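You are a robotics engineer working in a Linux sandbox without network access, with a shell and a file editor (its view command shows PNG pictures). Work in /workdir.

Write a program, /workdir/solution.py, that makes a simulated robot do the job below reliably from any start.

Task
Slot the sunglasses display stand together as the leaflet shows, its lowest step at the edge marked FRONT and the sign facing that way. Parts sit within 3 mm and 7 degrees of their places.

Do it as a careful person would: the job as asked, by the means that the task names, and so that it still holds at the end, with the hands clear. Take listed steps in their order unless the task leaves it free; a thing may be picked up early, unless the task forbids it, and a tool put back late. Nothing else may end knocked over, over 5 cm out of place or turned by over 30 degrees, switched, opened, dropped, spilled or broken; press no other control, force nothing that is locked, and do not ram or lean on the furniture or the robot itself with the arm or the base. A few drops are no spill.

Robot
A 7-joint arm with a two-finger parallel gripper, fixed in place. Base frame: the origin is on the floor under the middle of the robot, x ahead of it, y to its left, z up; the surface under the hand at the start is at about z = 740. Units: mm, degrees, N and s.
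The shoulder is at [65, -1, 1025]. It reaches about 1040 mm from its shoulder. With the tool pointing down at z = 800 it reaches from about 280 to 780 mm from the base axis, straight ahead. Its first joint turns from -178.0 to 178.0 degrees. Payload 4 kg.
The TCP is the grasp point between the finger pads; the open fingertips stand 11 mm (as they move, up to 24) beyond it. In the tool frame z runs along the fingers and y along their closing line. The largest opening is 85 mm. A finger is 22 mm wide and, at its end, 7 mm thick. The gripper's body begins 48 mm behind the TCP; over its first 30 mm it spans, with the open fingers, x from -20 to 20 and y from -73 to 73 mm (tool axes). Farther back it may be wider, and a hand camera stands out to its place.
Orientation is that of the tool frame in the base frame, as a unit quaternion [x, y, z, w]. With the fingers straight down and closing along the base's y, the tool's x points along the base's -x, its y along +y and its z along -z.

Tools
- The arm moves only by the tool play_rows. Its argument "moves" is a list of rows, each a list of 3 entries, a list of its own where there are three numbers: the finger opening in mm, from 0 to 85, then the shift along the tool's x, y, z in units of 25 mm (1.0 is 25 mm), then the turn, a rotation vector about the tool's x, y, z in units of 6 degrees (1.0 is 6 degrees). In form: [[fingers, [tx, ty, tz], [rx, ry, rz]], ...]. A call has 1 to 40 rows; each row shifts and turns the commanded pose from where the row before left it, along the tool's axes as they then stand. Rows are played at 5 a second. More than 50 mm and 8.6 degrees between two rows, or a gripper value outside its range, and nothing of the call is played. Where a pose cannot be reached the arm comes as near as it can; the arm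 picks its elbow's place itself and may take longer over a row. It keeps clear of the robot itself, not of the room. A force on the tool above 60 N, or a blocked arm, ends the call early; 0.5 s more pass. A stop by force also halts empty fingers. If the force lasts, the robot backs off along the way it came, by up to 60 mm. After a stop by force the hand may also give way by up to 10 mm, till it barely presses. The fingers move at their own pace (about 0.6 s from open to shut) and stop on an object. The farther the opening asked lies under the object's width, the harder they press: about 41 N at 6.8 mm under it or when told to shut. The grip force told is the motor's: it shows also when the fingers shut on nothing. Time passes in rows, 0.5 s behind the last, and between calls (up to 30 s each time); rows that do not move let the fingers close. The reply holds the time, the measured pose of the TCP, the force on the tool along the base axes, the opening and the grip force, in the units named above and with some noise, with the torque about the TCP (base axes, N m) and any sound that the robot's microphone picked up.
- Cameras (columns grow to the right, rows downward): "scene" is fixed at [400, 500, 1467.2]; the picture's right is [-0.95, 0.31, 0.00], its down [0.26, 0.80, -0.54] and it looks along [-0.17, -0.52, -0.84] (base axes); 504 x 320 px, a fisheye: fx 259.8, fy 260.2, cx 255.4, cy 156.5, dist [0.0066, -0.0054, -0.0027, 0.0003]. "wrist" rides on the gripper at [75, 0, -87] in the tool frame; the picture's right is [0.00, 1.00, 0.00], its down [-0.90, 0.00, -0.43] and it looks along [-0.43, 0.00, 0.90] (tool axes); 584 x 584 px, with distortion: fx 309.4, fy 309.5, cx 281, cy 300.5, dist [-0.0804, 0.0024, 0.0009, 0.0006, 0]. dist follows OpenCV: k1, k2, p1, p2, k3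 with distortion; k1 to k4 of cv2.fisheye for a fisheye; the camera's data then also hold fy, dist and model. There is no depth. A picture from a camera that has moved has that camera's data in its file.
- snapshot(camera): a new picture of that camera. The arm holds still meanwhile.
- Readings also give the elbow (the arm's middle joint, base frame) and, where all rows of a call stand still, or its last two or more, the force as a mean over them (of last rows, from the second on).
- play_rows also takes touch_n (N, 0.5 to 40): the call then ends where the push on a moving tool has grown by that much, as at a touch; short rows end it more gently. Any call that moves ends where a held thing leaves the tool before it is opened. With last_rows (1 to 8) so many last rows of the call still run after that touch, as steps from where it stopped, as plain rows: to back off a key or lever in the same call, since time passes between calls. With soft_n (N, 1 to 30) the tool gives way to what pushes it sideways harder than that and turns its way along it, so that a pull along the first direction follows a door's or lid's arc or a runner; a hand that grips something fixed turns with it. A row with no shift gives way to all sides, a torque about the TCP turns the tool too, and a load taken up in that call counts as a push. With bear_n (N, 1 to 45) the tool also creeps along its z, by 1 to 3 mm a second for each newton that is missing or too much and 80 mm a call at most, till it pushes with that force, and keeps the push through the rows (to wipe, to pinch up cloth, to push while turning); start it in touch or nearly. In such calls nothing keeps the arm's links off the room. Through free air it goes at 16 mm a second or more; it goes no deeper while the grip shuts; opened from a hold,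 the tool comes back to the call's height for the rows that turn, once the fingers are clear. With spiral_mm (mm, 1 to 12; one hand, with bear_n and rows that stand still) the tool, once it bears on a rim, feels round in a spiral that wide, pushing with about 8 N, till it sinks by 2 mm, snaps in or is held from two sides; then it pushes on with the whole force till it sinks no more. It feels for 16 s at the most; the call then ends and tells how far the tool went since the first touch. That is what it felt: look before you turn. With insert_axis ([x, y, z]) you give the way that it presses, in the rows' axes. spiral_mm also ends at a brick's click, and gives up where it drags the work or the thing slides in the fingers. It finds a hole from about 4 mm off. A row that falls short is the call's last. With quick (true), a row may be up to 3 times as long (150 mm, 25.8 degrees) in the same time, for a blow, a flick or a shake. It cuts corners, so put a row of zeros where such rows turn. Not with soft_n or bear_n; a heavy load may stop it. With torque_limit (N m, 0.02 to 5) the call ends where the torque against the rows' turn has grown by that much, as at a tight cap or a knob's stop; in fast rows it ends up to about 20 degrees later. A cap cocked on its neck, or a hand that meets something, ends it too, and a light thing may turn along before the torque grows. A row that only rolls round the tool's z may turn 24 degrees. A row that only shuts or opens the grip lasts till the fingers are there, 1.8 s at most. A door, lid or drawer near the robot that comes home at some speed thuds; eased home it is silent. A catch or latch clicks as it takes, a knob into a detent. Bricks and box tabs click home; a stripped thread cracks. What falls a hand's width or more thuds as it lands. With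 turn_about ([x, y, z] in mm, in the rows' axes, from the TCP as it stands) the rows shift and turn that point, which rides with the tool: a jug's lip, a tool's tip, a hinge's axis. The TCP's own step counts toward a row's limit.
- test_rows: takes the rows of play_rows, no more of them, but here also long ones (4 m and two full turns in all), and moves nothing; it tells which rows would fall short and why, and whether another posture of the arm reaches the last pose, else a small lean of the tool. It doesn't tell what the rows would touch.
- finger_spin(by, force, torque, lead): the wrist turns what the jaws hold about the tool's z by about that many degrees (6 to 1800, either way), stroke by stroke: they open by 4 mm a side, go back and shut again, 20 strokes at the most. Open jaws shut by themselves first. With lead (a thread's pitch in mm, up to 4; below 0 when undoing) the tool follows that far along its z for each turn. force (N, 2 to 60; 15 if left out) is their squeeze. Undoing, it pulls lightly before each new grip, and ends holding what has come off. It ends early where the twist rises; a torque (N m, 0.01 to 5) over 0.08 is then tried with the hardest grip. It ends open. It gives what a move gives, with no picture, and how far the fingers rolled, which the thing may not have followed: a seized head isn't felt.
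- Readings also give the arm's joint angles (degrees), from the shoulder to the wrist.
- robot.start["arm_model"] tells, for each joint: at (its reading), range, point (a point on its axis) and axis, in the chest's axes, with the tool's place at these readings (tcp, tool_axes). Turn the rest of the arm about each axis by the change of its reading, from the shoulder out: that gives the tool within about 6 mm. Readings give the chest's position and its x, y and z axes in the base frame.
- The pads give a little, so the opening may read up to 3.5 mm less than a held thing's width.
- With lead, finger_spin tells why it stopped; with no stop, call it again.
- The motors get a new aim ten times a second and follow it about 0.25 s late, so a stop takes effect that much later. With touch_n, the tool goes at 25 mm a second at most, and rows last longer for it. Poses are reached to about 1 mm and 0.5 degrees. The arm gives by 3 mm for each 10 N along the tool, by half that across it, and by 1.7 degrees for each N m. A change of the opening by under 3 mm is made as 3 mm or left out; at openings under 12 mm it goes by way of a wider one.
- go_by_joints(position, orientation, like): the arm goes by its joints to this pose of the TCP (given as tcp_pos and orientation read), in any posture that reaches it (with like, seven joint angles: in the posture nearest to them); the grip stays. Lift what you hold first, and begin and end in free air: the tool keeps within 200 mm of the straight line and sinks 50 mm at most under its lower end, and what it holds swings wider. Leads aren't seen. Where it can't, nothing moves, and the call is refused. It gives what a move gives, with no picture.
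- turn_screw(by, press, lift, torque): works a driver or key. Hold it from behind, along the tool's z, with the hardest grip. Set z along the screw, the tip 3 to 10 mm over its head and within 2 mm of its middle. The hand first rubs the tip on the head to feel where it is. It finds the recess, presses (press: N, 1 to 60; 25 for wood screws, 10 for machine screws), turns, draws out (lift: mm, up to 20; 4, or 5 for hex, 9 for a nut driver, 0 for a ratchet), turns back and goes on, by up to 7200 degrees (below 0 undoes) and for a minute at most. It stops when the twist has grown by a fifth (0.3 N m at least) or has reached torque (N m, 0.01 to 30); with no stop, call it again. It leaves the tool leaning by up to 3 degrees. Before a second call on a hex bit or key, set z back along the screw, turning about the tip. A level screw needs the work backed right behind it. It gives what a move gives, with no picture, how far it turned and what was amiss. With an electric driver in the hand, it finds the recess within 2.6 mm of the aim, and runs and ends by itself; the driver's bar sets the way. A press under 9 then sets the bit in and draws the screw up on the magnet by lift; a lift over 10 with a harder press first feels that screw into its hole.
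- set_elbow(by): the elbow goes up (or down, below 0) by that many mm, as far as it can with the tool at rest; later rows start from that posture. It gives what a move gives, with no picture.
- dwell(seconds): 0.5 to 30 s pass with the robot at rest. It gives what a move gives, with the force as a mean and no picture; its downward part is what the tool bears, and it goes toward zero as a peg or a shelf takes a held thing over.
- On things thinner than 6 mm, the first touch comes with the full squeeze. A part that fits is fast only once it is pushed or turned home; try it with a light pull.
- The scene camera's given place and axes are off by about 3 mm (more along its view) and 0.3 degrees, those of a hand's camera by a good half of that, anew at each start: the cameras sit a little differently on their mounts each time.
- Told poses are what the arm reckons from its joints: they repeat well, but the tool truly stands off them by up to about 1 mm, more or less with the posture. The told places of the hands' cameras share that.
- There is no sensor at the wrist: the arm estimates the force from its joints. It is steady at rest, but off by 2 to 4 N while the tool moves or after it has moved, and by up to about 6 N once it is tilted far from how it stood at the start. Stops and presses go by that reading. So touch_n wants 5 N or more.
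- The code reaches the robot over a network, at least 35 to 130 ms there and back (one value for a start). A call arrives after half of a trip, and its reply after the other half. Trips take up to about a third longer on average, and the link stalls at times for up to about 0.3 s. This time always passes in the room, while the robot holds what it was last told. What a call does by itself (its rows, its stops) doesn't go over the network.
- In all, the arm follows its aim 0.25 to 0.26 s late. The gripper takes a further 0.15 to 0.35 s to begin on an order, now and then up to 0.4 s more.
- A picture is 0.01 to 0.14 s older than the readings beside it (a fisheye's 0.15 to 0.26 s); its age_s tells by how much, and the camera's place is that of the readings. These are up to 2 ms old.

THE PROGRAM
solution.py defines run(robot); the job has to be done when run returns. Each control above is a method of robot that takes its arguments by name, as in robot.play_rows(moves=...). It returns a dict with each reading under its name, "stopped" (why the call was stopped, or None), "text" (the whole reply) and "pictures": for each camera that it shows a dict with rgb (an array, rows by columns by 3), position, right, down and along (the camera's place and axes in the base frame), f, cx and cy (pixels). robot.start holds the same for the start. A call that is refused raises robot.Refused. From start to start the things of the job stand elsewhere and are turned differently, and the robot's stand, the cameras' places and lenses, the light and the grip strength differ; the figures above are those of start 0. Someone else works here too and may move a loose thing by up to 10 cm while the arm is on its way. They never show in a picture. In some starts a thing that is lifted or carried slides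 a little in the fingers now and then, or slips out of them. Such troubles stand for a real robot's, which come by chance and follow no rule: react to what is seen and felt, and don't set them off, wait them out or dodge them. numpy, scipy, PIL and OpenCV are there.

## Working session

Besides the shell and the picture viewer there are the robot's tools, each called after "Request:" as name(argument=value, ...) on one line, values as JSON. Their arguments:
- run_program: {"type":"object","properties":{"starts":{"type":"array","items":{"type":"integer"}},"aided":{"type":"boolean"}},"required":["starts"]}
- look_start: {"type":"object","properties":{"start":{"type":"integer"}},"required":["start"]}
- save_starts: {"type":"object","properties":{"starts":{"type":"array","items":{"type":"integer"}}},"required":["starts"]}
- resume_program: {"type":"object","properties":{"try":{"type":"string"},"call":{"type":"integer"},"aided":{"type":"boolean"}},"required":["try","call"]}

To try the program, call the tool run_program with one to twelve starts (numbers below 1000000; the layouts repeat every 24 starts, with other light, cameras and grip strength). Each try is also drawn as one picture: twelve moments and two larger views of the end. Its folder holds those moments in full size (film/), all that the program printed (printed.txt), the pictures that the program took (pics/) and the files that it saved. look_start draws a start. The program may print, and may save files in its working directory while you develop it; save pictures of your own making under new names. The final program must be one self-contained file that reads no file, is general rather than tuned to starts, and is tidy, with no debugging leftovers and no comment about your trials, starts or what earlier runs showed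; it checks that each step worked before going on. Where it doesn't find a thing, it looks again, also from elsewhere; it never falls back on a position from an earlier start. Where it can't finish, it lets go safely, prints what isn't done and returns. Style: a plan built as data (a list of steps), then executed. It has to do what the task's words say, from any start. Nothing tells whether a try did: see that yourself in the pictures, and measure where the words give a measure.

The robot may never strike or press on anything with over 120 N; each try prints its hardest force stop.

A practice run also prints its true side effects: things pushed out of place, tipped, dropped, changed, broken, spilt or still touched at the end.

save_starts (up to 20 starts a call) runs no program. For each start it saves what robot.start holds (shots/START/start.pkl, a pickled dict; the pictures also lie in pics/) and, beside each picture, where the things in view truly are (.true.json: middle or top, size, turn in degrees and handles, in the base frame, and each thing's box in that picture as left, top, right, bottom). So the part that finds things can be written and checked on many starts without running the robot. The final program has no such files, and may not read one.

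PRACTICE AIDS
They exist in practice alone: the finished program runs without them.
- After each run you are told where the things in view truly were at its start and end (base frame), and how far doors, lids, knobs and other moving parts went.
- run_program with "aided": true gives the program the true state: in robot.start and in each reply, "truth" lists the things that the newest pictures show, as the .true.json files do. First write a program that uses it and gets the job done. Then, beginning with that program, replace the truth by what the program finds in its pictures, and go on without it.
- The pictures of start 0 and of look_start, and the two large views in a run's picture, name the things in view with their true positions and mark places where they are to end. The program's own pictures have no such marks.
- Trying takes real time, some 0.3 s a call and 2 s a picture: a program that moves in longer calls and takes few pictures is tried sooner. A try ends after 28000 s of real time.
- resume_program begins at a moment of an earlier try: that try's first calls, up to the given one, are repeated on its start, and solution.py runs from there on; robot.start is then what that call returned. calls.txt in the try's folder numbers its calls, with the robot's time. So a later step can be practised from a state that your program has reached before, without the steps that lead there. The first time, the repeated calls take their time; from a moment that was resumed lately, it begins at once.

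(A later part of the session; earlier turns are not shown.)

```bash
cd /workdir && cat src/45_plan.py src/50_scene.py
```

```text
# ---------------------------------------------------------------- kinds of parts and the plan

Grasp = collections.namedtuple("Grasp", "hand width opening cost")
Step = collections.namedtuple("Step", "name kind place onto")


class Kind:
    """A kind of part: its grasps, how deep it enters the stand, and the holders it comes in."""

    def __init__(self, name, shape, colours, grasps, entry, reversible, holders=()):
        self.name, self.shape, self.colours, self.grasps = name, shape, colours, grasps
        self.entry, self.holders = entry, holders
        self.turns = [pose(), HALF_TURN] if reversible else [pose()]
        self.hands = np.array([grasp.hand for grasp in grasps])


def pinches(frame, depth, width, spare, cost, leans=range(-180, 180, 5)):
    """Grasps from all round the frame's y axis, with the fingertips this deep beyond it."""
    reach = pose((depth - fingertip(width)) * Z)
    return [Grasp(frame @ hand_pose((0, 0, 0), yaw, lean) @ reach, width, width + spare, cost)
            for yaw, lean in itertools.product((0, 180), leans)]


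def skims(frame, width, spare, cost):
    """Grasps on the edges of a plate that lies flat in the frame, with the pads just off the ground."""
    return [grasp for face in (frame, frame @ pose(turn=180 * X)) for lean in range(-70, 71, 5)
            for grasp in pinches(face @ pose((11 * abs(np.sin(np.radians(lean))) - 1.5) * Z),
                                 0, width, spare, cost, [lean])]


def side_grasps():
    """Grasps on the edges of a side's post, or of the step below it."""
    grasps = [grasp for lean in range(-60, 81, 5) for grasp in
              pinches(flat(66, 0, 160, 90), 22, 24, 16, abs(lean - 28) / 2, [lean])]
    for x, z, width, spare in ((66, 145, 24, 16), (44, 107, 68, 14)):
        grasps += pinches(flat(x, 0, z + 6, 90), 6, width, spare, 26)
        grasps += skims(flat(x, 0, z, 90) @ pose(turn=90 * Y), width, spare, 30)
    return grasps


def cross_grasps(height, face_spots, edge_spots):
    """Grasps on a rail's or the sign's faces, and on its long edges for when it lies flat."""
    grasps = []
    for (x, z), depth, spare in itertools.product(face_spots, (11, 5), (12, 8)):
        cost = abs(x) / 5 + (11 - depth) / 2 + 12 - spare
        grasps += pinches(flat(x, 0, z), depth, 6, spare, cost, range(-180, 180, 6))
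    for x in edge_spots:
        frame = pose((x, 0, height / 2), 90 * X)
        grasps += pinches(frame, 8, height, 14, 10 + abs(x) / 5)
        grasps += skims(frame, height, 14, 15 + abs(x) / 5)
    return grasps


def rest_grasps():
    """Grasps on a nose rest: high on its gables, or from all round by gables, flanks or ends."""
    grasps = [grasp for spare in (10, 6) for grasp in
              pinches(flat(0, 0, 27), 5, 20, spare, 10 - spare, range(-24, 37, 12))]
    pairs = ((flat(0, 0, 17), 20, 8), (flat(0, 0, 13, 90), 22, 9), (pose(20 * Z, 90 * X), 40, 20))
    for (frame, width, cost), depth in itertools.product(pairs, (5, 2.5, 0, -2.5)):
        grasps += pinches(frame, depth, width, 9, cost + 1.5 * (5 - depth))
    return grasps


def across(step):
    """Where a rail or the sign sits in the notches of one of the sides' steps."""
    _, y, top = STEPS[step]
    return flat(0, y, SIDE_FOOT + top + CROSS_FOOT)


RAIL_GRASPS = cross_grasps(30, [(x, 15) for x in (0, -14, 14, -27, 27)] + [(-45, 23), (45, 23)],
                           (-52, -40, -28, 28, 40, 52))
SIGN_GRASPS = cross_grasps(66, [(x, 48) for x in (0, -25, 25)], (-45, -28, -10, 10, 28, 45))
REST_GRASPS = rest_grasps()
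SIDE_KIND = Kind("side", SIDE, ("teal",), side_grasps(), 12, False, SIDE_HOLDERS)
RAIL_KIND = Kind("rail", RAIL, ("black", "grey"), RAIL_GRASPS, 30, True, RAIL_HOLDERS)
SIGN_KIND = Kind("sign", SIGN, ("white", "cream"), SIGN_GRASPS, 30, False, SIGN_HOLDERS)
PLATE_KINDS = [SIGN_KIND, SIDE_KIND, RAIL_KIND]
REST_KINDS = [Kind(f"{colour} nose rest", REST, (colour,), REST_GRASPS, 20, True)
              for colour in ("red", "yellow", "blue")]
ON_SEAT = flat(0, 0, SEAT - REST_SLOT)
SIDES = ("left side", "right side")

# The leaflet's steps, with each part's place in the frame of the base, whose FRONT is toward -y.
PLAN = [
    Step("left side", SIDE_KIND, flat(-SPAN, 0, SIDE_FOOT, 90), ()),
    Step("right side", SIDE_KIND, flat(SPAN, 0, SIDE_FOOT, 90), ()),
    Step("lowest rail", RAIL_KIND, across(0), SIDES),
    Step("middle rail", RAIL_KIND, across(1), SIDES),
    Step("top rail", RAIL_KIND, across(2), SIDES),
    Step("red nose rest", REST_KINDS[0], across(0) @ ON_SEAT, ("lowest rail",)),
    Step("yellow nose rest", REST_KINDS[1], across(1) @ ON_SEAT, ("middle rail",)),
    Step("blue nose rest", REST_KINDS[2], across(2) @ ON_SEAT, ("top rail",)),
    Step("sign", SIGN_KIND, across(3), SIDES),
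]
# ---------------------------------------------------------------- the scene and ways through it

WAY_ROOM = 15.0
TIGHT_ROOM = 1.0
FOREARM_RADIUS = 52.0
TABLE = Shape([], [box((-1500, 1500), (-1500, 1500), (-300, 0))])
WALL = Shape([], [box((0, 300), (-1500, 1500), (-300, 1500))])
COLUMN = Shape([], [box((-75, 75), (-75, 75), (-300, 90))])
TOPS = {BASE: BASE_TOP, RAIL_BOARD: BOARD_TOP, SIDE_BOARD: BOARD_TOP}


class Thing:
    """Something in the scene. A part has a kind; in the hand it has a grasp and a hold, which is
    its pose in the tool's frame; in the stand it has the step that put it there."""

    def __init__(self, shape, place, kind=None):
        self.shape, self.place, self.kind = shape, place, kind
        self.grasp = self.hold = self.step = None
        self.measured = False

    @property
    def middle(self):
        return apply(self.place, self.shape.middle)

    @property
    def upright(self):
        return self.place[2, 2] > 0.99


def way_length(one, other):
    distance, angle = gap(one, other)
    return distance + 3.0 * angle


class Scene:
    """What is known of the things around the arm."""

    def __init__(self, model):
        self.model = model
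        self.fixtures = {"table": Thing(TABLE, flat(0, 0, TABLE_Z)),
                         "column": Thing(COLUMN, pose(model.shoulder))}
        self.loose, self.built, self.load = [], {}, None
        self.table_frame = self.table_extent = None

    @property
    def base(self):
        return self.fixtures["base"]

    @property
    def stand(self):
        return [self.base] + list(self.built.values())

    @property
    def things(self):
        return [*self.fixtures.values(), *self.loose, *self.built.values()]

    def others(self, *without):
        return [(thing.shape, thing.place) for thing in self.things if thing not in without]

    def missing(self, kind):
        """How many parts of a kind the plan needs beyond those that are known."""
        known = sum(thing.kind is kind for thing in self.things)
        return sum(step.kind is kind for step in PLAN) - known

    def holders(self):
        """Each holder on the boards that are known, with its board."""
        boards = (("side board", SIGN_HOLDERS + SIDE_HOLDERS), ("rail board", RAIL_HOLDERS))
        return [(self.fixtures[name], holder) for name, holders in boards
                if name in self.fixtures for holder in holders]

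    def inset(self, points):
        """How far points lie inside the table's edges."""
        local = apply(inverse(self.table_frame), points)[..., :2]
        return np.minimum(local - self.table_extent[0], self.table_extent[1] - local).min(-1)

    def levels(self, point):
        """The heights on which a thing at about this point may rest."""
        levels = [TABLE_Z]
        for thing in [thing for thing in self.fixtures.values() if thing.shape in TOPS]:
            beyond = (np.abs(apply(inverse(thing.place), point)) - thing.shape.high)[:2].max()
            if beyond < -25:
                return [TABLE_Z + TOPS[thing.shape]]
            levels += [TABLE_Z + TOPS[thing.shape]] * int(beyond < 15)
        return levels

    def is_home(self, step, place):
        """Whether a part at this place sits where the step wants it."""
        middle = pose(step.kind.shape.middle)
        gaps = [gap(place @ middle, self.base.place @ step.place @ turn @ middle)
                for turn in step.kind.turns]
        return any(distance < 3 and angle < 6 for distance, angle in gaps)

    def room(self, tool, opening, limit, part=None, hold=None):
        """The room around hand and forearm, and around the part if it is held; -1 out of reach."""
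        joints = self.model.joints(tool)
        if self.model.ease(joints) < 0:
            return -1.0
        others = self.others(part)
        limit = clearance(hand_hull(round(opening)), tool, others, limit, TIGHT_ROOM / 2)
        if hold is not None and limit > 0:
            limit = clearance(part.shape, tool @ hold, others, limit, TIGHT_ROOM / 2)
        forearm = self.model.forearm(tool, joints)
        for shape, place in others:
            if shape is not COLUMN and limit > 0:
                local = apply(inverse(place), forearm)
                limit = shape.nearness(local, limit + FOREARM_RADIUS) - FOREARM_RADIUS
        return limit

    def waypoints(self, ends):
        points = []
        for end in ends:
            inward = -heading(self.model.bearing(end[:3, 3]))
            upright = hand_pose(end[:3, 3], yaw_of(np.cross(Z, end[:3, 1])))
            for tool in [end, upright] if gap(end, upright)[1] > 10 else [end]:
                points += [shifted(tool, rise * Z + pull * inward) for rise, pull in
                           itertools.product((0, 45, 100, 170, 250), (0, 90, 190)) if rise or pull]
        for bearing in np.linspace(*[self.model.bearing(end[:3, 3]) for end in ends], 3):
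            middle = self.model.shoulder + 400 * heading(bearing) + 50 * Z
            points += [hand_pose(middle, bearing + turn) for turn in (-70, 0, 70)]
        return points

    def path(self, start, goal, opening):
        """The shortest clear path over waypoints; a held part is kept over the table if it can be.

        Only the legs that the path would use are checked.
        """
        load = (self.load, self.load.hold) if self.load else ()
        ends = [(end[:3, 3], self.room(end, opening, WAY_ROOM, *load)) for end in (start, goal)]
        nodes = [start, goal] + self.waypoints((start, goal))

        def clear(tool):
            needs = [max(room - 1.5, 0.1) + max(np.linalg.norm(tool[:3, 3] - point) / 5 - 7, 0)
                     for point, room in ends]
            need = min(WAY_ROOM, *needs)
            return self.room(tool, opening, need + 0.5, *load) >= need

        @functools.cache
        def node_clear(k):
            return k < 2 or clear(nodes[k])

        @functools.cache
        def leg_clear(i, j):
            count = int(way_length(nodes[i], nodes[j]) / 16) + 2
            tools = np.array([between(nodes[i], nodes[j], k / count) for k in range(count + 1)])
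            joints = self.model.joints(tools)
            if self.model.ease(joints[1:-1]).min() < 0 or np.abs(np.diff(joints, axis=0)).max() > 22:
                return False
            return all(clear(tools[k]) for k in sorted(range(1, count), key=lambda k: -(k & -k)))

        tolls = [30 + (4 * max(110 - self.inset(apply(node @ load[1], load[0].shape.middle)), 0)
                       if load else 0) for node in nodes]
        lengths = np.zeros((len(nodes), len(nodes)))
        for i, j in itertools.combinations(range(len(nodes)), 2):
            lengths[i, j] = lengths[j, i] = way_length(nodes[i], nodes[j]) + tolls[i] + tolls[j]
        for _ in range(1500):
            _, toward = dijkstra(lengths, indices=1, return_predecessors=True)
            if toward[0] < 0:
                break
            order = [0]
            while order[-1] != 1:
                order.append(toward[order[-1]])
            legs = zip(order, order[1:])
            if blocked := [k for k in order if not node_clear(k)]:
                lengths[blocked] = lengths[:, blocked] = 0
            elif leg := next((leg for leg in legs if not leg_clear(*sorted(leg))), None):
                lengths[leg] = lengths[leg[::-1]] = 0
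            else:
                return [nodes[k] for k in order[1:]]
        raise Trouble("there is no clear way for the hand")

    def viewpoints(self, target, distance, aside, start, opening):
        """Hand poses from which the camera sees the target past the fingers, the nearest first."""
        ahead = apply(MOUNT, distance * unit((aside, -0.3, 1)))
        bearing = self.model.bearing(target)
        tools = [(hand_pose(target, bearing + turn, lean) @ pose(-ahead), abs(turn) + 4 * abs(lean - 15))
                 for turn in range(-120, 121, 30) for lean in (15, 0, 30, 45)]
        for tool, _ in sorted(tools, key=lambda item: 2 * item[1] + way_length(start, item[0])):
            joints = self.model.joints(tool)
            if self.model.ease(joints) > 4 and joints[1] > 4 and self.room(tool, opening, 21) > 20:
                yield tool
```

```bash
cd /workdir && cat src/55_moves.py
```

```text
# ---------------------------------------------------------------- choosing grasps and spots

APPROACH = 60.0
LIFT = 32.0
HOVER = 10.0
LEANS = (-46.0, 72.0)
Transfer = collections.namedtuple("Transfer", "grasp lift spot")


class Spot:
    """A place for a part, tied to the things that will carry it, and how deep the part enters."""

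    def __init__(self, ties, entry=0.0, cost=0.0, step=None):
        self.ties, self.entry, self.cost, self.step = ties, entry, cost, step

    @property
    def place(self):
        first, *more = [thing.place @ tie for thing, tie in self.ties]
        return between(first, more[0], 0.5) if more else first

    @property
    def rise(self):
        return max(self.entry + HOVER, 22.0) * Z


def leans_of(tools):
    """The hand's lean toward the camera's side, and its lean along the fingers' closing line."""
    x, y, z = np.moveaxis(tools[..., 2, :3], -1, 0)
    return np.degrees(np.arctan2(x, -z)), np.degrees(np.arcsin(np.clip(y, -1, 1)))


class Planner:
    """Finds how to bring a part into the stand: at once, or by way of spots where it is regrasped."""

    def __init__(self, scene):
        self.scene = scene
        self.random = np.random.default_rng(0)

    # ---- spots

    def stand_spots(self, step):
        scene = self.scene
        ties = [(part, inverse(part.step.place) @ step.place)
                for part in map(scene.built.get, step.onto)] or [(scene.base, step.place)]
        return [Spot([(thing, tie @ turn) for thing, tie in ties], step.kind.entry, step=step)
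                for turn in step.kind.turns]

    def table_spots(self, part, stances):
        """Free spots on the table for a part in the given stances, each with its cost."""
        scene, shape = self.scene, part.shape
        table = scene.fixtures["table"]
        others = scene.others(part, table)

        def cost(point):
            reach = np.linalg.norm((point - scene.model.shoulder)[:2])
            return (abs(reach - 470) + 0.3 * np.linalg.norm(point - part.middle)
                    + 2 * max(90 - scene.inset(point), 0)) / 40

        grid = list(itertools.product(np.arange(-520, 500, 40), np.arange(-180, 200, 30), [0]))
        points = [point for point in sorted(apply(scene.table_frame, grid), key=cost)
                  if scene.inset(point) > 38 and clearance(REST, pose(point), others, 29) > 28]
        spots, used = [], []
        for point in points:
            if len(used) < 10 and all(np.linalg.norm(point - other) > 45 for other in used):
                places = [(flat(*point, yaw_of(scene.table_frame[:, 0]) + yaw) @ turned, extra)
                          for yaw in range(0, 360, 30) for turned, extra in stances]
                free = [Spot([(table, inverse(table.place) @ place)], cost=cost(point) + extra)
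                        for place, extra in places if shape is REST
                        or scene.inset(apply(place, shape.corners)).min() > 20
                        and clearance(shape, place, others, 7, 5) > 6]
                spots += free
                used += [point] * bool(free)
        return spots

    def holder_spots(self, part, on_end):
        """Spots in free holders, for a plate upright or on one of its ends."""
        spots, loose = [], [(other.shape, other.place) for other in self.scene.loose if other is not part]
        ends = [stance(part.shape, way * 90 * Y) for way in (-1, 1)]
        for board, holder in self.scene.holders():
            if holder in SIDE_HOLDERS or not (on_end or part.shape is SIDE):
                poses = itertools.product((-holder.x, holder.x), ends) if on_end else [(0, pose())]
                spots += [Spot([(board, flat(x, holder.y, BOARD_TOP, yaw) @ turned)], holder.height)
                          for x, turned in poses for yaw in (0, 180)]
        return [spot for spot in spots if clearance(part.shape, spot.place, loose, 9) > 8]

    def ranks(self, part, step):
        """What gives the spots for a part, from those in the stand to those farthest from that."""
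        shape = part.shape
        if shape is REST:
            standing = [(stance(REST, tilt * axis), abs(tilt) / 2)
                        for tilt in (-14, -7, 7, 14) for axis in (X, Y)] + [(pose(), 0)]
            lying = [(turned @ turn, 0) for turned in REST_STANCES[1:] for turn in part.kind.turns]
            ranks = [lambda: self.table_spots(part, standing)]
        else:
            lying = [(stance(shape, way * 90 * X), 0) for way in (-1, 1)]
            ranks = [functools.partial(self.holder_spots, part, on_end)
                     for on_end in ((False,) if shape is SIDE else (False, True))]
        ranks = [lambda: self.stand_spots(step), *ranks, lambda: self.table_spots(part, lying)]
        return [functools.cache(rank) for rank in ranks]

    # ---- grasps

    def way_out(self, part, place):
        """The shift that lifts a part off its place: straight up, unless something is in that way."""
        others = self.scene.others(part)

        def worth(shift):
            length = np.linalg.norm(shift)
            return min(clearance(part.shape, shifted(place, shift * way / length), others, -1.5)
                       for way in np.geomspace(3, length, 8)) - length / 100

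        return max([LIFT * Z] + [LIFT * Z + aside * heading(yaw) for aside in (22, 110)
                                 for yaw in range(0, 360, 30)], key=worth)

    def strains(self, tools, lift, spare):
        """How awkward it is to grip or let go at each tool pose; infinite where it can't be done."""
        model, (lean, tilt) = self.scene.model, leans_of(tools)
        strains = np.full(lean.shape, np.inf)
        able = (lean > LEANS[0] + spare) & (lean < LEANS[1] - spare) & (np.abs(tilt) < 50 - spare)
        tools = tools[able]
        raised = tools.copy()
        raised[:, :3, 3] += lift
        ease = np.min([model.ease(model.joints(t)) for t in (tools, raised, tools @ pose(-APPROACH * Z))], 0)
        lowest = (tools[:, 2, :3] @ np.vstack(HAND_BULK).T).min(1) + tools[:, 2, 3]
        strain = (lean[able] - 3) ** 2 / 200 + tilt[able] ** 2 / 60 + np.maximum(15 - ease, 0) / 2
        strains[able] = np.where((ease > 4 + spare) & (lowest > TABLE_Z + 4), strain, np.inf)
        return strains

    def station_room(self, part, place, grasp, lift):
        """The room for the open hand to come to a part at a place, and to lift it from there."""
        scene, tool = self.scene, place @ grasp.hand
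        if scene.room(tool, grasp.opening, 2, part) < TIGHT_ROOM:
            return 0.0
        room = 7.0
        for back in (8, 22, 40, APPROACH):
            room = scene.room(tool @ pose(-back * Z), grasp.opening, room, part)
        room = scene.room(shifted(tool, lift / 2), grasp.width, room, part)
        return scene.room(shifted(tool, lift), grasp.width, room, part, inverse(grasp.hand))

    def best_pair(self, part, grasps, costs, room_here, spots, useful, spare=0):
        """The grasp and the spot that go together best, or None."""
        if not (spots and grasps):
            return None
        places = np.array([spot.place for spot in spots])
        tools = places[:, None] @ np.array([grasp.hand for grasp in grasps])
        costs = (self.strains(tools, spots[0].rise, spare) + costs
                 + [[spot.cost + self.random.random()] for spot in spots])
        if spots[0].step:
            # The camera sees most of the stand from the side of its middle.
            costs += tools[..., :3, 0] @ self.scene.base.place[:3, 0] * spots[0].step.place[0, 3] / 15
        best, least, checks, futile = None, np.inf, collections.Counter(), set()
        for k, g in zip(*np.unravel_index(np.argsort(costs, axis=None), costs.shape)):
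            if costs[k, g] >= least or checks.total() > (60 if best else 500) or len(futile) > 30:
                break
            if k in futile or checks[g] > 30 or room_here(grasps[g]) < TIGHT_ROOM:
                continue
            checks[g] += 1
            room = min(room_here(grasps[g]), self.station_room(part, places[k], grasps[g], spots[k].rise))
            if room > TIGHT_ROOM and costs[k, g] + 3 * (7 - room) < least:
                if useful(spots[k]):
                    best, least = (grasps[g], spots[k]), costs[k, g] + 3 * (7 - room)
                else:
                    futile.add(k)
        return best

    def transfer(self, part, step):
        """The next move for a part, to the best rank of spots from which it can go on; or None."""
        ranks, kind = self.ranks(part, step), part.kind

        def search(place, lift, count, spare):
            strains = self.strains(place @ kind.hands, lift, spare)
            able = np.flatnonzero(strains < np.inf)
            grasps, rooms = [kind.grasps[k] for k in able], {}
            costs = strains[able] + [grasp.cost for grasp in grasps] + self.random.random(len(able)) / 2

            def room_here(grasp):
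                if id(grasp) not in rooms:
                    rooms[id(grasp)] = self.station_room(part, place, grasp, lift)
                return rooms[id(grasp)]

            for rank in range(count):
                useful = functools.cache(lambda spot: not rank or search(spot.place, LIFT * Z, rank, 3))
                if pair := self.best_pair(part, grasps, costs, room_here, ranks[rank](), useful, spare):
                    return Transfer(pair[0], lift, pair[1])
            return None

        return search(part.place, self.way_out(part, part.place), len(ranks), 0)

    def refuge(self, part):
        """A spot outside the stand for the part as it is held, or None."""
        grasp = part.grasp._replace(hand=inverse(part.hold))
        for rank in self.ranks(part, None)[1:]:
            if pair := self.best_pair(part, [grasp], 0, lambda _: 7, rank(), lambda _: True):
                return pair[1]
        return None
```

```bash
cd /workdir && cat src/70_job.py
```

```text
# ---------------------------------------------------------------- building

MOVES_PER_STEP = 16
TROUBLES_PER_STEP = 9
NUDGES = ((0, 0), (0, 0), (0.9, 0.6), (-0.9, -0.6), (0.9, -0.6), (-0.9, 0.6))


class Builder:
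    """Carries out the steps of a plan."""

    def __init__(self, robot):
        self.arm = Arm(robot)
        self.scene = Scene(self.arm.model)
        self.planner = Planner(self.scene)
        self.eyes = Surveyor(self.arm, self.scene)
        self.failures = (Trouble, robot.Refused)

    def undone(self, plan):
        return [step for step in plan if step.name not in self.scene.built]

    def carry_out(self, plan):
        """Works on the first step that is not done, until a look at the whole stand finds none."""
        moves, troubles, surveyed = collections.Counter(), collections.Counter(), False
        while self.undone(plan) or not surveyed:
            step = (self.undone(plan) or plan[-1:])[0]
            if moves[step.name] == MOVES_PER_STEP or troubles[step.name] == TROUBLES_PER_STEP:
                return
            try:
                if surveyed:
                    moves[step.name] += 1
                    self.advance(step)
                    surveyed = bool(self.undone(plan))
                else:
                    self.free_hand()
                    self.eyes.survey()
                    surveyed = True
            except self.failures as trouble:
                print(f"{step.name}: {trouble}")
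                troubles[step.name] += 1
                surveyed = False

    def advance(self, step):
        """Moves the step's part once: into the stand, or to where it can be grasped better."""
        scene = self.scene
        parts = [part for part in scene.loose if part.kind is step.kind]
        if scene.missing(step.kind) > 0:
            raise Trouble(f"a {step.kind.name} is not in sight")
        for part in sorted(parts, key=lambda p: (p.upright, np.linalg.norm(p.middle - scene.base.middle))):
            self.study(part)
            if part not in scene.loose:
                return
            if scene.is_home(step, part.place):
                return self.accept(part, step)
            if transfer := self.planner.transfer(part, step):
                if self.take(part, transfer.grasp, transfer.lift):
                    self.put(part, transfer.spot)
                return
        raise Trouble(f"there is no way to take the {step.kind.name}")

    def study(self, part):
        """Looks closely at a part and at its neighbours, as far as they are only roughly known."""
        for other in [other for other in self.scene.loose if not other.measured]:
            if other is part or clearance(other.shape, other.place, [(part.shape, part.place)], 40) < 35:
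                self.eyes.inspect(other)

    def accept(self, part, step):
        """Counts a part to the stand once a picture shows it in its place."""
        self.scene.loose.remove(part)
        part.step, self.scene.built[step.name] = step, part
        if not self.eyes.confirm(part, [self.arm.look()]):
            del self.scene.built[step.name]
            self.scene.loose.append(part)
            raise Trouble(f"the {part.kind.name} does not sit in its place")

    # ---- taking a part

    def take(self, part, grasp, lift):
        """Grips and lifts the part, unless the last look shows that the grasp has to be replanned."""
        arm, scene, planned = self.arm, self.scene, part.place
        arm.grip(grasp.opening)
        self.eyes.travel(planned @ grasp.hand @ pose(-APPROACH * Z))
        view = arm.look()
        in_holder = part.upright and part.shape is not REST
        doubt = (3, 2.5, 0.1, 1, 0.1, 1) if in_holder else (0.8, 0.8, 0.15, 0.2, 0.2, 0.8)
        match = self.eyes.measure([part], [view], doubt, least=0.55)
        part.measured = match.good and match.score > 0.8
        self.eyes.watch_rests(view)
        if (part not in scene.loose or not part.measured or gap(planned, part.place)[0] > 8
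                or self.planner.station_room(part, part.place, grasp, lift) < 0.5):
            return False
        tool = part.place @ grasp.hand
        arm.move(tool @ pose(-46 * Z))
        arm.feel(tool, 4.5)
        if gap(arm.tool, tool)[0] > 2.5:
            raise Trouble(f"the fingers met something on the way to the {part.kind.name}")
        arm.grip(0)
        scene.loose.remove(part)
        part.grasp, part.hold, scene.load = grasp, inverse(arm.tool) @ part.place, part
        part.hold[1, 3] -= (part.hold @ grasp.hand)[1, 3]
        self.expect_load()
        if arm.feel(shifted(arm.aim, lift), 6, 12):
            arm.glide(tool, 4)
            self.release(part)
            raise Trouble(f"the {part.kind.name} is caught on something")
        self.expect_load()
        return True

    def expect_load(self):
        part = self.scene.load
        if not self.arm.holds(part.grasp.width):
            raise Trouble(f"the {part.kind.name} is not in the fingers")

    def release(self, part):
        self.arm.grip(part.grasp.opening)
        part.place, part.measured, self.scene.load = self.arm.tool @ part.hold, False, None
        self.scene.loose.append(part)
        self.arm.move(self.arm.aim @ pose(-APPROACH * Z), 12)

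    # ---- putting a part in or down

    def measure_hold(self, part, view):
        """Finds how the part sits in the fingers, between which it may have slid or turned."""
        hiders, pivot, outcomes = self.eyes.hiders(view, part), view.tool @ pose(10 * Z), []
        for slide, turn, start in ((0.15, 0.6, 0), (1.2, 2, 0), (5, 6, 0), (5, 6, 15), (5, 6, -15)):
            place = pivot @ pose(turn=start * Y) @ inverse(pivot) @ view.tool @ part.hold
            move, match = fit([(view, part.shape, place, hiders)], (slide, 0.25, slide, 0.5, turn, 0.4), pivot)
            score = match.share + 0.3 * match.worst - 0.04 * min(len(outcomes), 3)
            outcomes.append((score, inverse(view.tool) @ move @ place))
            if score > 1.12 or len(outcomes) == 3 and max(score for score, _ in outcomes) > 0.9:
                break
        score, hold = max(outcomes, key=lambda outcome: outcome[0])
        if score < 0.6:
            raise Trouble(f"the {part.kind.name} does not show in the fingers")
        part.hold = hold

    def measure_spot(self, spot, view):
        """Corrects the places of the things that make up a spot, as this view shows them."""
        carriers = [thing for thing, _ in spot.ties]
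        if spot.entry:
            group = self.scene.stand if spot.step else carriers
            if not self.eyes.measure(group, [view], (1.5, 1.5, 0, 0, 0, 0.5), least=0.5).good:
                raise Trouble(f"the {'stand' if spot.step else 'holder'} is not where it was")
        for part in [thing for thing in carriers if thing.step]:
            self.eyes.measure([part], [view], (0.4, 0.4, 0, 0, 0, 0), search=False)

    def aim_at(self, part, spot):
        """Holds the part just over its spot, as the camera shows both."""
        for _ in range(4):
            self.eyes.travel(shifted(spot.place, spot.rise) @ inverse(part.hold))
            self.expect_load()
            view = self.arm.look()
            self.measure_hold(part, view)
            self.measure_spot(spot, view)
            distance, angle = gap(view.tool @ part.hold, shifted(spot.place, spot.rise))
            if distance < 3.5 and angle < 2:
                return
        raise Trouble(f"the {part.kind.name} does not come to rest over its place")

    def lower(self, home):
        """Feels the held part down, with a light push wherever it stops; tells whether it is home."""
        arm = self.arm
        for _ in range(5):
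            arm.feel(shifted(arm.aim, (home[2, 3] - 6 - arm.aim[2, 3]) * Z))
            stop = arm.tool[2, 3]
            arm.glide(shifted(arm.aim, -4 * Z), 1.5)
            sunk = stop - arm.tool[2, 3]
            arm.glide(shifted(arm.aim, (arm.tool[2, 3] - 0.7 - arm.aim[2, 3]) * Z), 3)
            if sunk < 1.2 or arm.tool[2, 3] < home[2, 3] - 4:
                break
        return abs(arm.tool[2, 3] - home[2, 3]) < 4

    def put(self, part, spot):
        arm = self.arm
        for nudge in NUDGES:
            self.aim_at(part, spot)
            home = spot.place @ pose((*nudge, 0)) @ inverse(part.hold)
            arm.move(shifted(home, (spot.entry + 4) * Z), 6)
            if self.lower(home):
                self.release(part)
                if spot.step:
                    part.place = spot.place
                    self.accept(part, spot.step)
                return
            self.expect_load()
            arm.move(shifted(arm.aim, (home[2, 3] - arm.aim[2, 3]) * Z + spot.rise), 5)
        raise Trouble(f"the {part.kind.name} does not go into its place")

    # ---- getting out of trouble

    def free_hand(self):
        """Puts away whatever the hand holds, and gets it clear of the things around it."""
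        arm, scene = self.arm, self.scene
        if scene.load and not arm.holds(scene.load.grasp.width):
            arm.grip(min(max(arm.opening + 10, scene.load.grasp.opening), 85))
            scene.load = None
        if scene.load:
            spot = self.planner.refuge(scene.load)
            if spot is None:
                raise Trouble(f"there is no place for the {scene.load.kind.name}")
            self.put(scene.load, spot)
        elif scene.table_frame is not None and scene.room(arm.aim, arm.opening, WAY_ROOM) < WAY_ROOM:
            arm.glide(arm.aim @ pose(-40 * Z), 8, touch_n=2 * TOUCH)
        arm.grip(LOOKING_OPENING)

    def withdraw(self):
        """Lets go of anything still held, on whatever is below it if need be, and takes the hand up."""
        arm, scene = self.arm, self.scene
        with contextlib.suppress(*self.failures):
            self.free_hand()
        with contextlib.suppress(*self.failures):
            if scene.load:
                arm.feel(shifted(arm.aim, (TABLE_Z - arm.aim[2, 3]) * Z), 5)
                self.release(scene.load)
            if arm.tool[2, 3] < TABLE_Z + 250:
                self.eyes.look_at(scene.base.middle, 440)


def run(robot):
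    builder = Builder(robot)
    builder.carry_out(PLAN)
    builder.withdraw()
    undone = [step.name for step in builder.undone(PLAN)]
    print("Not done: " + ", ".join(undone) if undone else "The stand is built.")
```

```bash
cd /workdir && cat src/60_survey.py
```

```text
# ---------------------------------------------------------------- looking about

LOOKING_OPENING = 30
REST_AREA = 700.0
FAINT_PLATE, ROUGH_PLATE, EXACT_PLATE = 0.3, 0.9, 1.3
# Where to look, from the base: first in any case, and then while something is missing.
SURVEY = (((-330, -20), (0, 20), (310, -30)),
          ((420, 130), (120, 60), (-120, 60), (-440, 130)),
          ((-300, -90), (0, 100), (300, -90)))


def fit(sights, doubt, pivot, search=True):
    """Moves things together onto their edges; sights lists (view, shape, place, other things).

    Gives the move, which is a shift and a turn about the pivot's axes, and the match. A search
    farther afield has to match clearly better than the edges that lie nearest.
    """
    def move(values):
        return pivot @ pose(values[:3], values[3:]) @ inverse(pivot)

    def model(values):
        moved = move(values)
        return [inverse(view.camera) @ moved @ place for view, _, place, _ in sights]

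    shapes = [(view, shape, others) for view, shape, _, others in sights]
    match = align(shapes, model, doubt, False)
    if search and match.score < 1.42:
        farther = align(shapes, model, doubt)
        match = farther if farther.score > match.score + 0.02 else match
    return move(match.values), match


class Surveyor:
    """Takes pictures from where they tell most, and keeps the scene up to date with them."""

    def __init__(self, arm, scene):
        self.arm, self.scene = arm, scene
        self.palette = None
        self.calibrated = False
        self.random = np.random.default_rng(0)

    def travel(self, goal):
        self.arm.follow(self.scene.path(self.arm.aim, goal, self.arm.opening))

    def look_at(self, target, distance, suits=lambda eye: True):
        """A view of the target from a place that suits, or None if there is no such place."""
        for aside in (0.3, -0.3, 0, 0.6, -0.6) if distance < 300 else (0, 0.4, -0.4):
            for tool in self.scene.viewpoints(target, distance, aside, self.arm.aim, self.arm.opening):
                if suits((tool @ MOUNT)[:3, 3]):
                    self.travel(tool)
                    return self.arm.look()
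        return None

    def looks(self, thing, distance, count, favoured=lambda direction: True):
        """Up to so many views of a thing, each from a clearly different direction than the others."""
        taken = []

        def fresh(eye):
            return all(unit(eye - thing.middle) @ direction < 0.88 for direction in taken)

        for _ in range(count):
            view = (self.look_at(thing.middle, distance, lambda eye: fresh(eye) and favoured(unit(eye - thing.middle)))
                    or self.look_at(thing.middle, distance, fresh))
            if view:
                taken.append(unit(view.eye - thing.middle))
                yield view

    def hiders(self, view, thing=None):
        """What may stand between the camera and a thing."""
        load = self.scene.load
        hiders = [(shape, place, 0.8) for shape, place in self.scene.others(thing) if len(shape.points)]
        hiders.append((hand_shape(round(view.opening)), view.tool, 2.0))
        return hiders + ([(load.shape, view.tool @ load.hold, 2.0)] if load and load is not thing else [])

    def measure(self, things, views, doubt, search=True, least=0.6):
        """Corrects the places of things that move together, if their edges are found.

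        The doubt is along and about level axes, with x along the first thing's length.
        """
        sights = [(view, thing.shape, thing.place, self.hiders(view, thing))
                  for view in views for thing in things]
        pivot = flat(*things[0].middle, yaw_of(things[0].place[:, 0]))
        move, match = fit(sights, doubt, pivot, search)
        match.good = match.points > 12 and match.share > least
        for thing in things if match.good else ():
            thing.place = move @ thing.place
        return match

    # ---- the table and what stands on it

    def find_table(self):
        """Looks around from above until the base shows."""
        arm, shoulder = self.arm, self.arm.model.shoulder
        arm.order = LOOKING_OPENING
        arm.move(shifted(arm.aim, max(shoulder[2] + 55 - arm.aim[2, 3], 0) * Z))
        start = arm.model.bearing(arm.aim[:3, 3])
        for turn in (0, 35, -35, 70, -70):
            arm.swing(hand_pose(shoulder + 380 * heading(start + turn) + 65 * Z, start + turn, 15))
            view = arm.look()
            self.palette = Palette(view)
            if self.palette.table is not None and self.find_base([view]):
                self.scene.table_frame = self.scene.base.place
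                self.find_wall([view])
                return
        raise Trouble("the base is not in sight")

    def find_base(self, views):
        """Places the base and what is built on it; which end is FRONT is read later."""
        scene = self.scene
        places = find_patches(self.palette, views, "brown", TABLE_Z + BASE_TOP, ((-105, 105), (-88, 88)),
                              ((-125, 125), (-108, 108)), range(0, 180, 3))
        known = "base" in scene.fixtures
        if known and self.measure(scene.stand, views, (4, 4, 0, 0, 0, 1), least=0.65).good:
            return True
        for place in places:
            behind = scene.base.place[:3, 1] if known else place[:3, 3] - scene.model.shoulder
            place = place if place[:3, 1] @ behind > 0 else place @ HALF_TURN
            move = place @ inverse(scene.fixtures.setdefault("base", Thing(BASE, place)).place)
            for thing in scene.stand:
                thing.place = move @ thing.place
            self.measure(scene.stand, views, (5, 5, 0, 0, 0, 1.5))
        return bool(places)

    def find_wall(self, views):
        """The table stands against a wall at its right, so the arm keeps to this side of it."""
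        scene = self.scene
        extent = table_extent(self.palette, views, scene.table_frame)
        if scene.table_extent is not None:
            extent = np.array([np.minimum(extent[0], scene.table_extent[0]),
                               np.maximum(extent[1], scene.table_extent[1])])
        scene.table_extent = extent
        scene.fixtures["wall"] = Thing(WALL, scene.table_frame @ pose(X * (extent[1, 0] - 10)))

    def find_fixtures(self, views):
        def on_table(points):
            return scene.inset(points) > 0

        scene = self.scene
        yaw = round(yaw_of(scene.table_frame[:, 0]))
        for place in find_patches(self.palette, views, "white", TABLE_Z, ((-210, 210), (0, 24)),
                                  ((-226, 226), (-24, 24)), range(yaw - 30, yaw + 31, 2), area=on_table):
            scene.fixtures["leaflet"] = Thing(LEAFLET, place)
            self.measure([scene.fixtures["leaflet"]], views, (15, 4, 0, 0, 0, 1.5), least=0.5)
        for place in find_patches(self.palette, views, "wood", TABLE_Z + BOARD_TOP, ((-125, 125),) * 2,
                                  ((-145, 145),) * 2, range(yaw - 45, yaw + 45, 3), 2, on_table):
            left = apply(inverse(scene.table_frame), place[:3, 3])[0] < 0
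            name, shape = ("side board", SIDE_BOARD) if left else ("rail board", RAIL_BOARD)
            scene.fixtures[name] = Thing(shape, place)
            self.measure([scene.fixtures[name]], views, (5, 5, 0, 0, 0, 1.5), least=0.4)

    def survey(self):
        """Looks over the table and finds all the things on it anew."""
        scene, views = self.scene, []
        if scene.table_frame is None:
            self.find_table()
        for spots in SURVEY:
            earlier = list(views)
            for spot in spots:
                target = apply(scene.table_frame, (*spot, 0))
                if view := self.look_at(target, 440, lambda eye: all(
                        np.linalg.norm(eye - other.eye) > 130 for other in earlier)):
                    views.append(view)
                    self.find_wall([view])
            self.find_things(views)
            if not self.calibrated:
                self.calibrate()
                for view in views:
                    view.camera = view.told @ self.arm.correction
                self.find_things(views)
            for name, part in list(scene.built.items()):
                if not self.confirm(part, views):
                    del scene.built[name]
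            for kind in PLATE_KINDS:
                for _ in range(scene.missing(kind)):
                    self.find_strays(kind, views)
            if not any(scene.missing(step.kind) > 0 for step in PLAN):
                return

    def find_things(self, views):
        self.scene.loose = []
        if not self.find_base(views):
            raise Trouble("the base is not in sight")
        self.find_fixtures(views)
        for board, holder in self.scene.holders():
            kind = next(kind for kind in PLATE_KINDS if holder in kind.holders)
            if self.scene.missing(kind) > 0:
                self.spot_in_holder(kind, board.place @ flat(0, holder.y, BOARD_TOP), views)
        for kind in REST_KINDS:
            if self.scene.missing(kind) > 0:
                self.spot_rest(kind, views)

    def find_strays(self, kind, views):
        """Adds plates that are neither in their holders nor in the stand, if a close look bears them out."""
        scene, tried = self.scene, []
        for score, place in self.plate_places(Thing(kind.shape, None, kind), views, []):
            part = Thing(kind.shape, place, kind)
            if (score > FAINT_PLATE and scene.missing(kind) > 0 and len(tried) < 3
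                    and all(np.linalg.norm(part.middle - point) > 90 for point in tried)):
                tried.append(part.middle)
                scene.loose.append(part)
                if not self.inspect_plate(part):
                    scene.loose.remove(part)

    def calibrate(self):
        """Finds how the camera sits on the hand, and FRONT, from three views of the base."""
        base, views = self.scene.base, []
        bearing = self.arm.model.bearing(base.middle)
        for yaw in bearing + np.array([-85, 0, 85]):
            self.travel(hand_pose(base.middle + 125 * Z - 40 * heading(yaw), yaw))
            views.append(self.arm.look())

        def moved(values):
            return base.place @ pose(values[:3], values[3] * Z)

        def model(values):
            return [inverse(view.told @ pose(values[4:7], values[7:])) @ moved(values) for view in views]

        match = align([(view, BASE, self.hiders(view, base)) for view in views], model,
                      (3, 3, 0.2, 1, 2, 2, 2, 0.2, 0.2, 0.2))
        if match.share < 0.75:
            raise Trouble("the base is not where it was")
        base.place, self.arm.correction = moved(match.values), pose(match.values[4:7], match.values[7:])
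        label = np.array([(x, y, BASE_TOP) for x in range(-34, 35, 2) for y in range(-84, -60, 2)])
        base.place = max((base.place, base.place @ HALF_TURN), key=lambda place: sum(
            self.palette.share(view, apply(place, label), "white") for view in views))
        self.calibrated = True

    # ---- the loose parts

    def spot_in_holder(self, kind, place, views):
        """Adds a plate to the scene if the views show it standing at about this place."""
        turns = (pose(), HALF_TURN) if kind is SIDE_KIND else (pose(),)
        parts = [Thing(kind.shape, place @ turn, kind) for turn in turns]
        matches = [self.measure([part], views, (5, 2, 0, 1, 0, 1)) for part in parts]
        match, part = max(zip(matches, parts), key=lambda pair: pair[0].share)
        if match.good:
            part.measured = match.score > 1.0 and kind is not SIGN_KIND
            self.scene.loose.append(part)

    def worth(self, view, part):
        """How much each pixel speaks for or against a plate there; nothing where it could hide."""
        own = cv2.morphologyEx(self.palette.mask(view, *part.kind.colours), cv2.MORPH_OPEN, np.ones((2, 2)))
        own = cv2.dilate(own, cv2.getStructuringElement(cv2.MORPH_CROSS, (3, 3)))
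        ground = self.palette.mask(view, "table", "wood", "brown")
        columns, rows = np.meshgrid(*[np.arange(1.5, size, 4) for size in own.shape[::-1]])
        points = view.on_level(np.c_[columns.ravel(), rows.ravel()], TABLE_Z)
        hiders = [(shape, place, margin + 2.5) for shape, place, margin in self.hiders(view, part)
                  if shape not in TOPS]
        clear = (self.scene.inset(points) > 4) & view.unhidden(points, hiders)
        base = self.scene.base.place
        on_top = view.on_level(view.project(points), TABLE_Z + BASE_TOP)
        clear &= view.unhidden(points, [(BASE, base, 2.0)]) | (
            np.abs(apply(inverse(base), on_top)[:, :2]) < BASE.high[:2] - 4).all(1)
        clear = cv2.resize(clear.reshape(rows.shape).astype(np.float32), own.shape[::-1])
        return cv2.GaussianBlur((own - (1 - own) * (0.3 + 0.7 * ground)) * clear, (0, 0), 1.2)

    def plate_places(self, plate, views, guesses):
        """Places where a plate would rest on something and suit colours and edges, the best first.

        Each comes with its score: up to 1.5 for the edges and 0.5 for the colour.
        """
        worths = [self.worth(view, plate) for view in views]
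        search = PlateSearch(views, worths, plate.shape, self.scene.levels, self.random)
        before, outcomes = plate.place, []
        for plate.place in guesses + search.places(True, 6) + search.places(False, 6):
            match = self.measure([plate], views, (2.5, 2.5, 2.5, 3, 1.5, 1.5), least=0)
            face = apply(plate.place, plate.shape.face)
            colour = np.hstack([view.sample(worth, view.project(face)[None], 0)
                                for view, worth in zip(views, worths)])
            room = clearance(plate.shape, plate.place, self.scene.others(plate), 7)
            score = (min(match.points / 100, 1) * match.score + 0.5 * colour.sum() / (np.abs(colour).sum() + 30)
                     - 0.08 * max(room - 2, 0) - 0.15 * max(-room - 1.5, 0))
            outcomes.append((score, plate.place))
        plate.place = before
        return sorted(outcomes, key=lambda outcome: -outcome[0])

    def settle_plate(self, plate, views):
        """Places a plate exactly, flat on the level under it if it is nearly so."""
        score, place = self.plate_places(plate, views, [plate.place])[0]
        if score > ROUGH_PLATE:
            plate.place = place
        plate.measured = score > EXACT_PLATE
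        if not plate.measured:
            return False
        up, middle = plate.place[:3, 1] * np.sign(plate.place[2, 1]), plate.middle
        for level in self.scene.levels(middle):
            if abs(middle[2] - level - HALF) < 2 and up[2] > 0.9997:
                flatten = pose((*middle[:2], level + HALF), np.degrees(np.cross(up, Z))) @ pose(-middle)
                plate.place = flatten @ plate.place
        if plate.shape is SIGN:
            face = self.printed_face(plate, views)
            plate.place, plate.measured = plate.place @ (HALF_TURN if face > 0 else pose()), face != 0
        return plate.measured

    def printed_face(self, sign, views):
        """-1 or 1 for the face, along y, that bears the sign's print; 0 if no view tells."""
        x, z = np.meshgrid(np.arange(-54, 54), np.arange(14, 60))
        inks = {}
        for view in views:
            facing = unit(view.eye - sign.middle) @ sign.place[:3, 1]
            points = apply(sign.place, np.dstack([x, np.full(x.shape, np.sign(facing) * HALF), z]))
            seen = view.unhidden(points.reshape(-1, 3), self.hiders(view, sign)).reshape(x.shape)
            if abs(facing) > 0.4 and seen.mean() > 0.75:
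                shade = view.sample(view.rgb, view.project(points)).mean(-1)
                ink = (shade < 0.7 * np.median(shade, axis=1, keepdims=True))[seen].mean()
                inks[np.sign(facing)] = max(ink, inks.get(np.sign(facing), 0))
        face = max(inks, key=inks.get, default=0)
        return face if inks.get(face, 0) > 0.025 else -face

    def blob(self, view, colour, near=None):
        """A rest's patch in a view, on the table and not among the prints on leaflet or sign."""
        prints = [(shape, place, 2.0) for shape, place in self.scene.others() if shape in (LEAFLET, SIGN)]

        def allowed(point):
            close = near is None or np.linalg.norm(point - near) < 60
            return close and self.scene.inset(point) > -20 and view.unhidden(point[None], prints)[0]

        return find_blob(self.palette, view, colour, REST_AREA, allowed)

    def spot_rest(self, kind, views):
        """Adds a rest to the scene, roughly, if the views show it."""
        blobs = [blob for view in views if (blob := self.blob(view, kind.colours[0]))]
        if blobs:
            point = max(blobs, key=lambda blob: blob.area).point
            blobs = [blob for blob in blobs if np.linalg.norm(blob.point - point) < 50]
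            _, place = silhouette_places(blobs, REST, REST_STANCES, self.scene.levels(point))[0]
            self.scene.loose.append(Thing(REST, place, kind))

    def inspect(self, part):
        """Finds just how a loose part stands or lies, from close views in different directions."""
        if not (self.inspect_rest if part.shape is REST else self.inspect_plate)(part):
            raise Trouble(f"the {part.kind.name} is not where it was")

    def inspect_plate(self, plate):
        def faces(direction):
            return len(views) % 2 or abs(direction @ plate.place[:3, 1]) > 0.45

        views = []
        for view in self.looks(plate, 280, 4, faces):
            views.append(view)
            if len(views) > 1 and self.settle_plate(plate, views):
                return True
        return False

    def inspect_rest(self, rest):
        blobs = []
        for view in self.looks(rest, 190, 5):
            if blob := self.blob(view, rest.kind.colours[0]):
                if np.linalg.norm(blob.point - rest.middle) > 35:
                    blobs, rest.place = [], shifted(rest.place, blob.point - rest.middle)
                blobs.append(blob)
                if len(blobs) > 1 and self.settle_rest(rest, blobs):
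                    return True
        return False

    def settle_rest(self, rest, blobs):
        """Gives a rest the place that suits its outline and its edges; it may lean on something."""
        views, guess, outcomes = [blob.view for blob in blobs], rest.place, []
        places = silhouette_places(blobs, REST, REST_STANCES, self.scene.levels(blobs[-1].point))
        for (_, place), loose in itertools.product(places[:6], (False, True)):
            rest.place = place
            doubt = (1.5, 1.5, 2, 5, 5, 4) if loose else (1.2, 1.2, 0.2, 0.2, 0.2, 4)
            share = self.measure([rest], views, doubt, least=0).share
            outline = np.mean([blob.score(apply(rest.place, REST.corners)) for blob in blobs])
            outcomes.append((share + 0.5 * outline - 0.08 * loose, rest.place))
        score, place = max(outcomes, key=lambda outcome: outcome[0])
        rest.measured = score > 0.93
        rest.place = place if rest.measured else guess
        return rest.measured

    def watch_rests(self, view):
        """Notes any loose rest that the view shows away from where it was."""
        for rest in [part for part in self.scene.loose if part.shape is REST]:
            blob = self.blob(view, rest.kind.colours[0])
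            if blob and np.linalg.norm(np.cross(rest.middle - view.eye, view.rays(blob.centre)[0])) > 20:
                self.scene.loose.remove(rest)
                self.spot_rest(rest.kind, [view])

    # ---- the parts in the stand

    def shows_home(self, part, views):
        """Whether the views show a part of the stand in its place, and the sign facing FRONT."""
        self.measure(self.scene.stand, views, (1, 1, 0, 0, 0, 0.4))
        placed = part.place
        match = self.measure([part], views, (1.2, 1.2, 1, 1.5, 0.7, 0.8))
        home = match.good and match.worst > 0.45 and self.scene.is_home(part.step, part.place)
        home = home and (part.shape is not SIGN or self.printed_face(part, views) < 0)
        part.place = placed
        return home

    def confirm(self, part, views):
        """Whether a part of the stand is in its place; it gets closer looks if the views do not show it."""
        closer = self.looks(part, 260, 2, lambda direction: direction @ self.scene.base.place[:3, 1] < -0.45)
        return self.shows_home(part, views) or any(self.shows_home(part, [view]) for view in closer)
```

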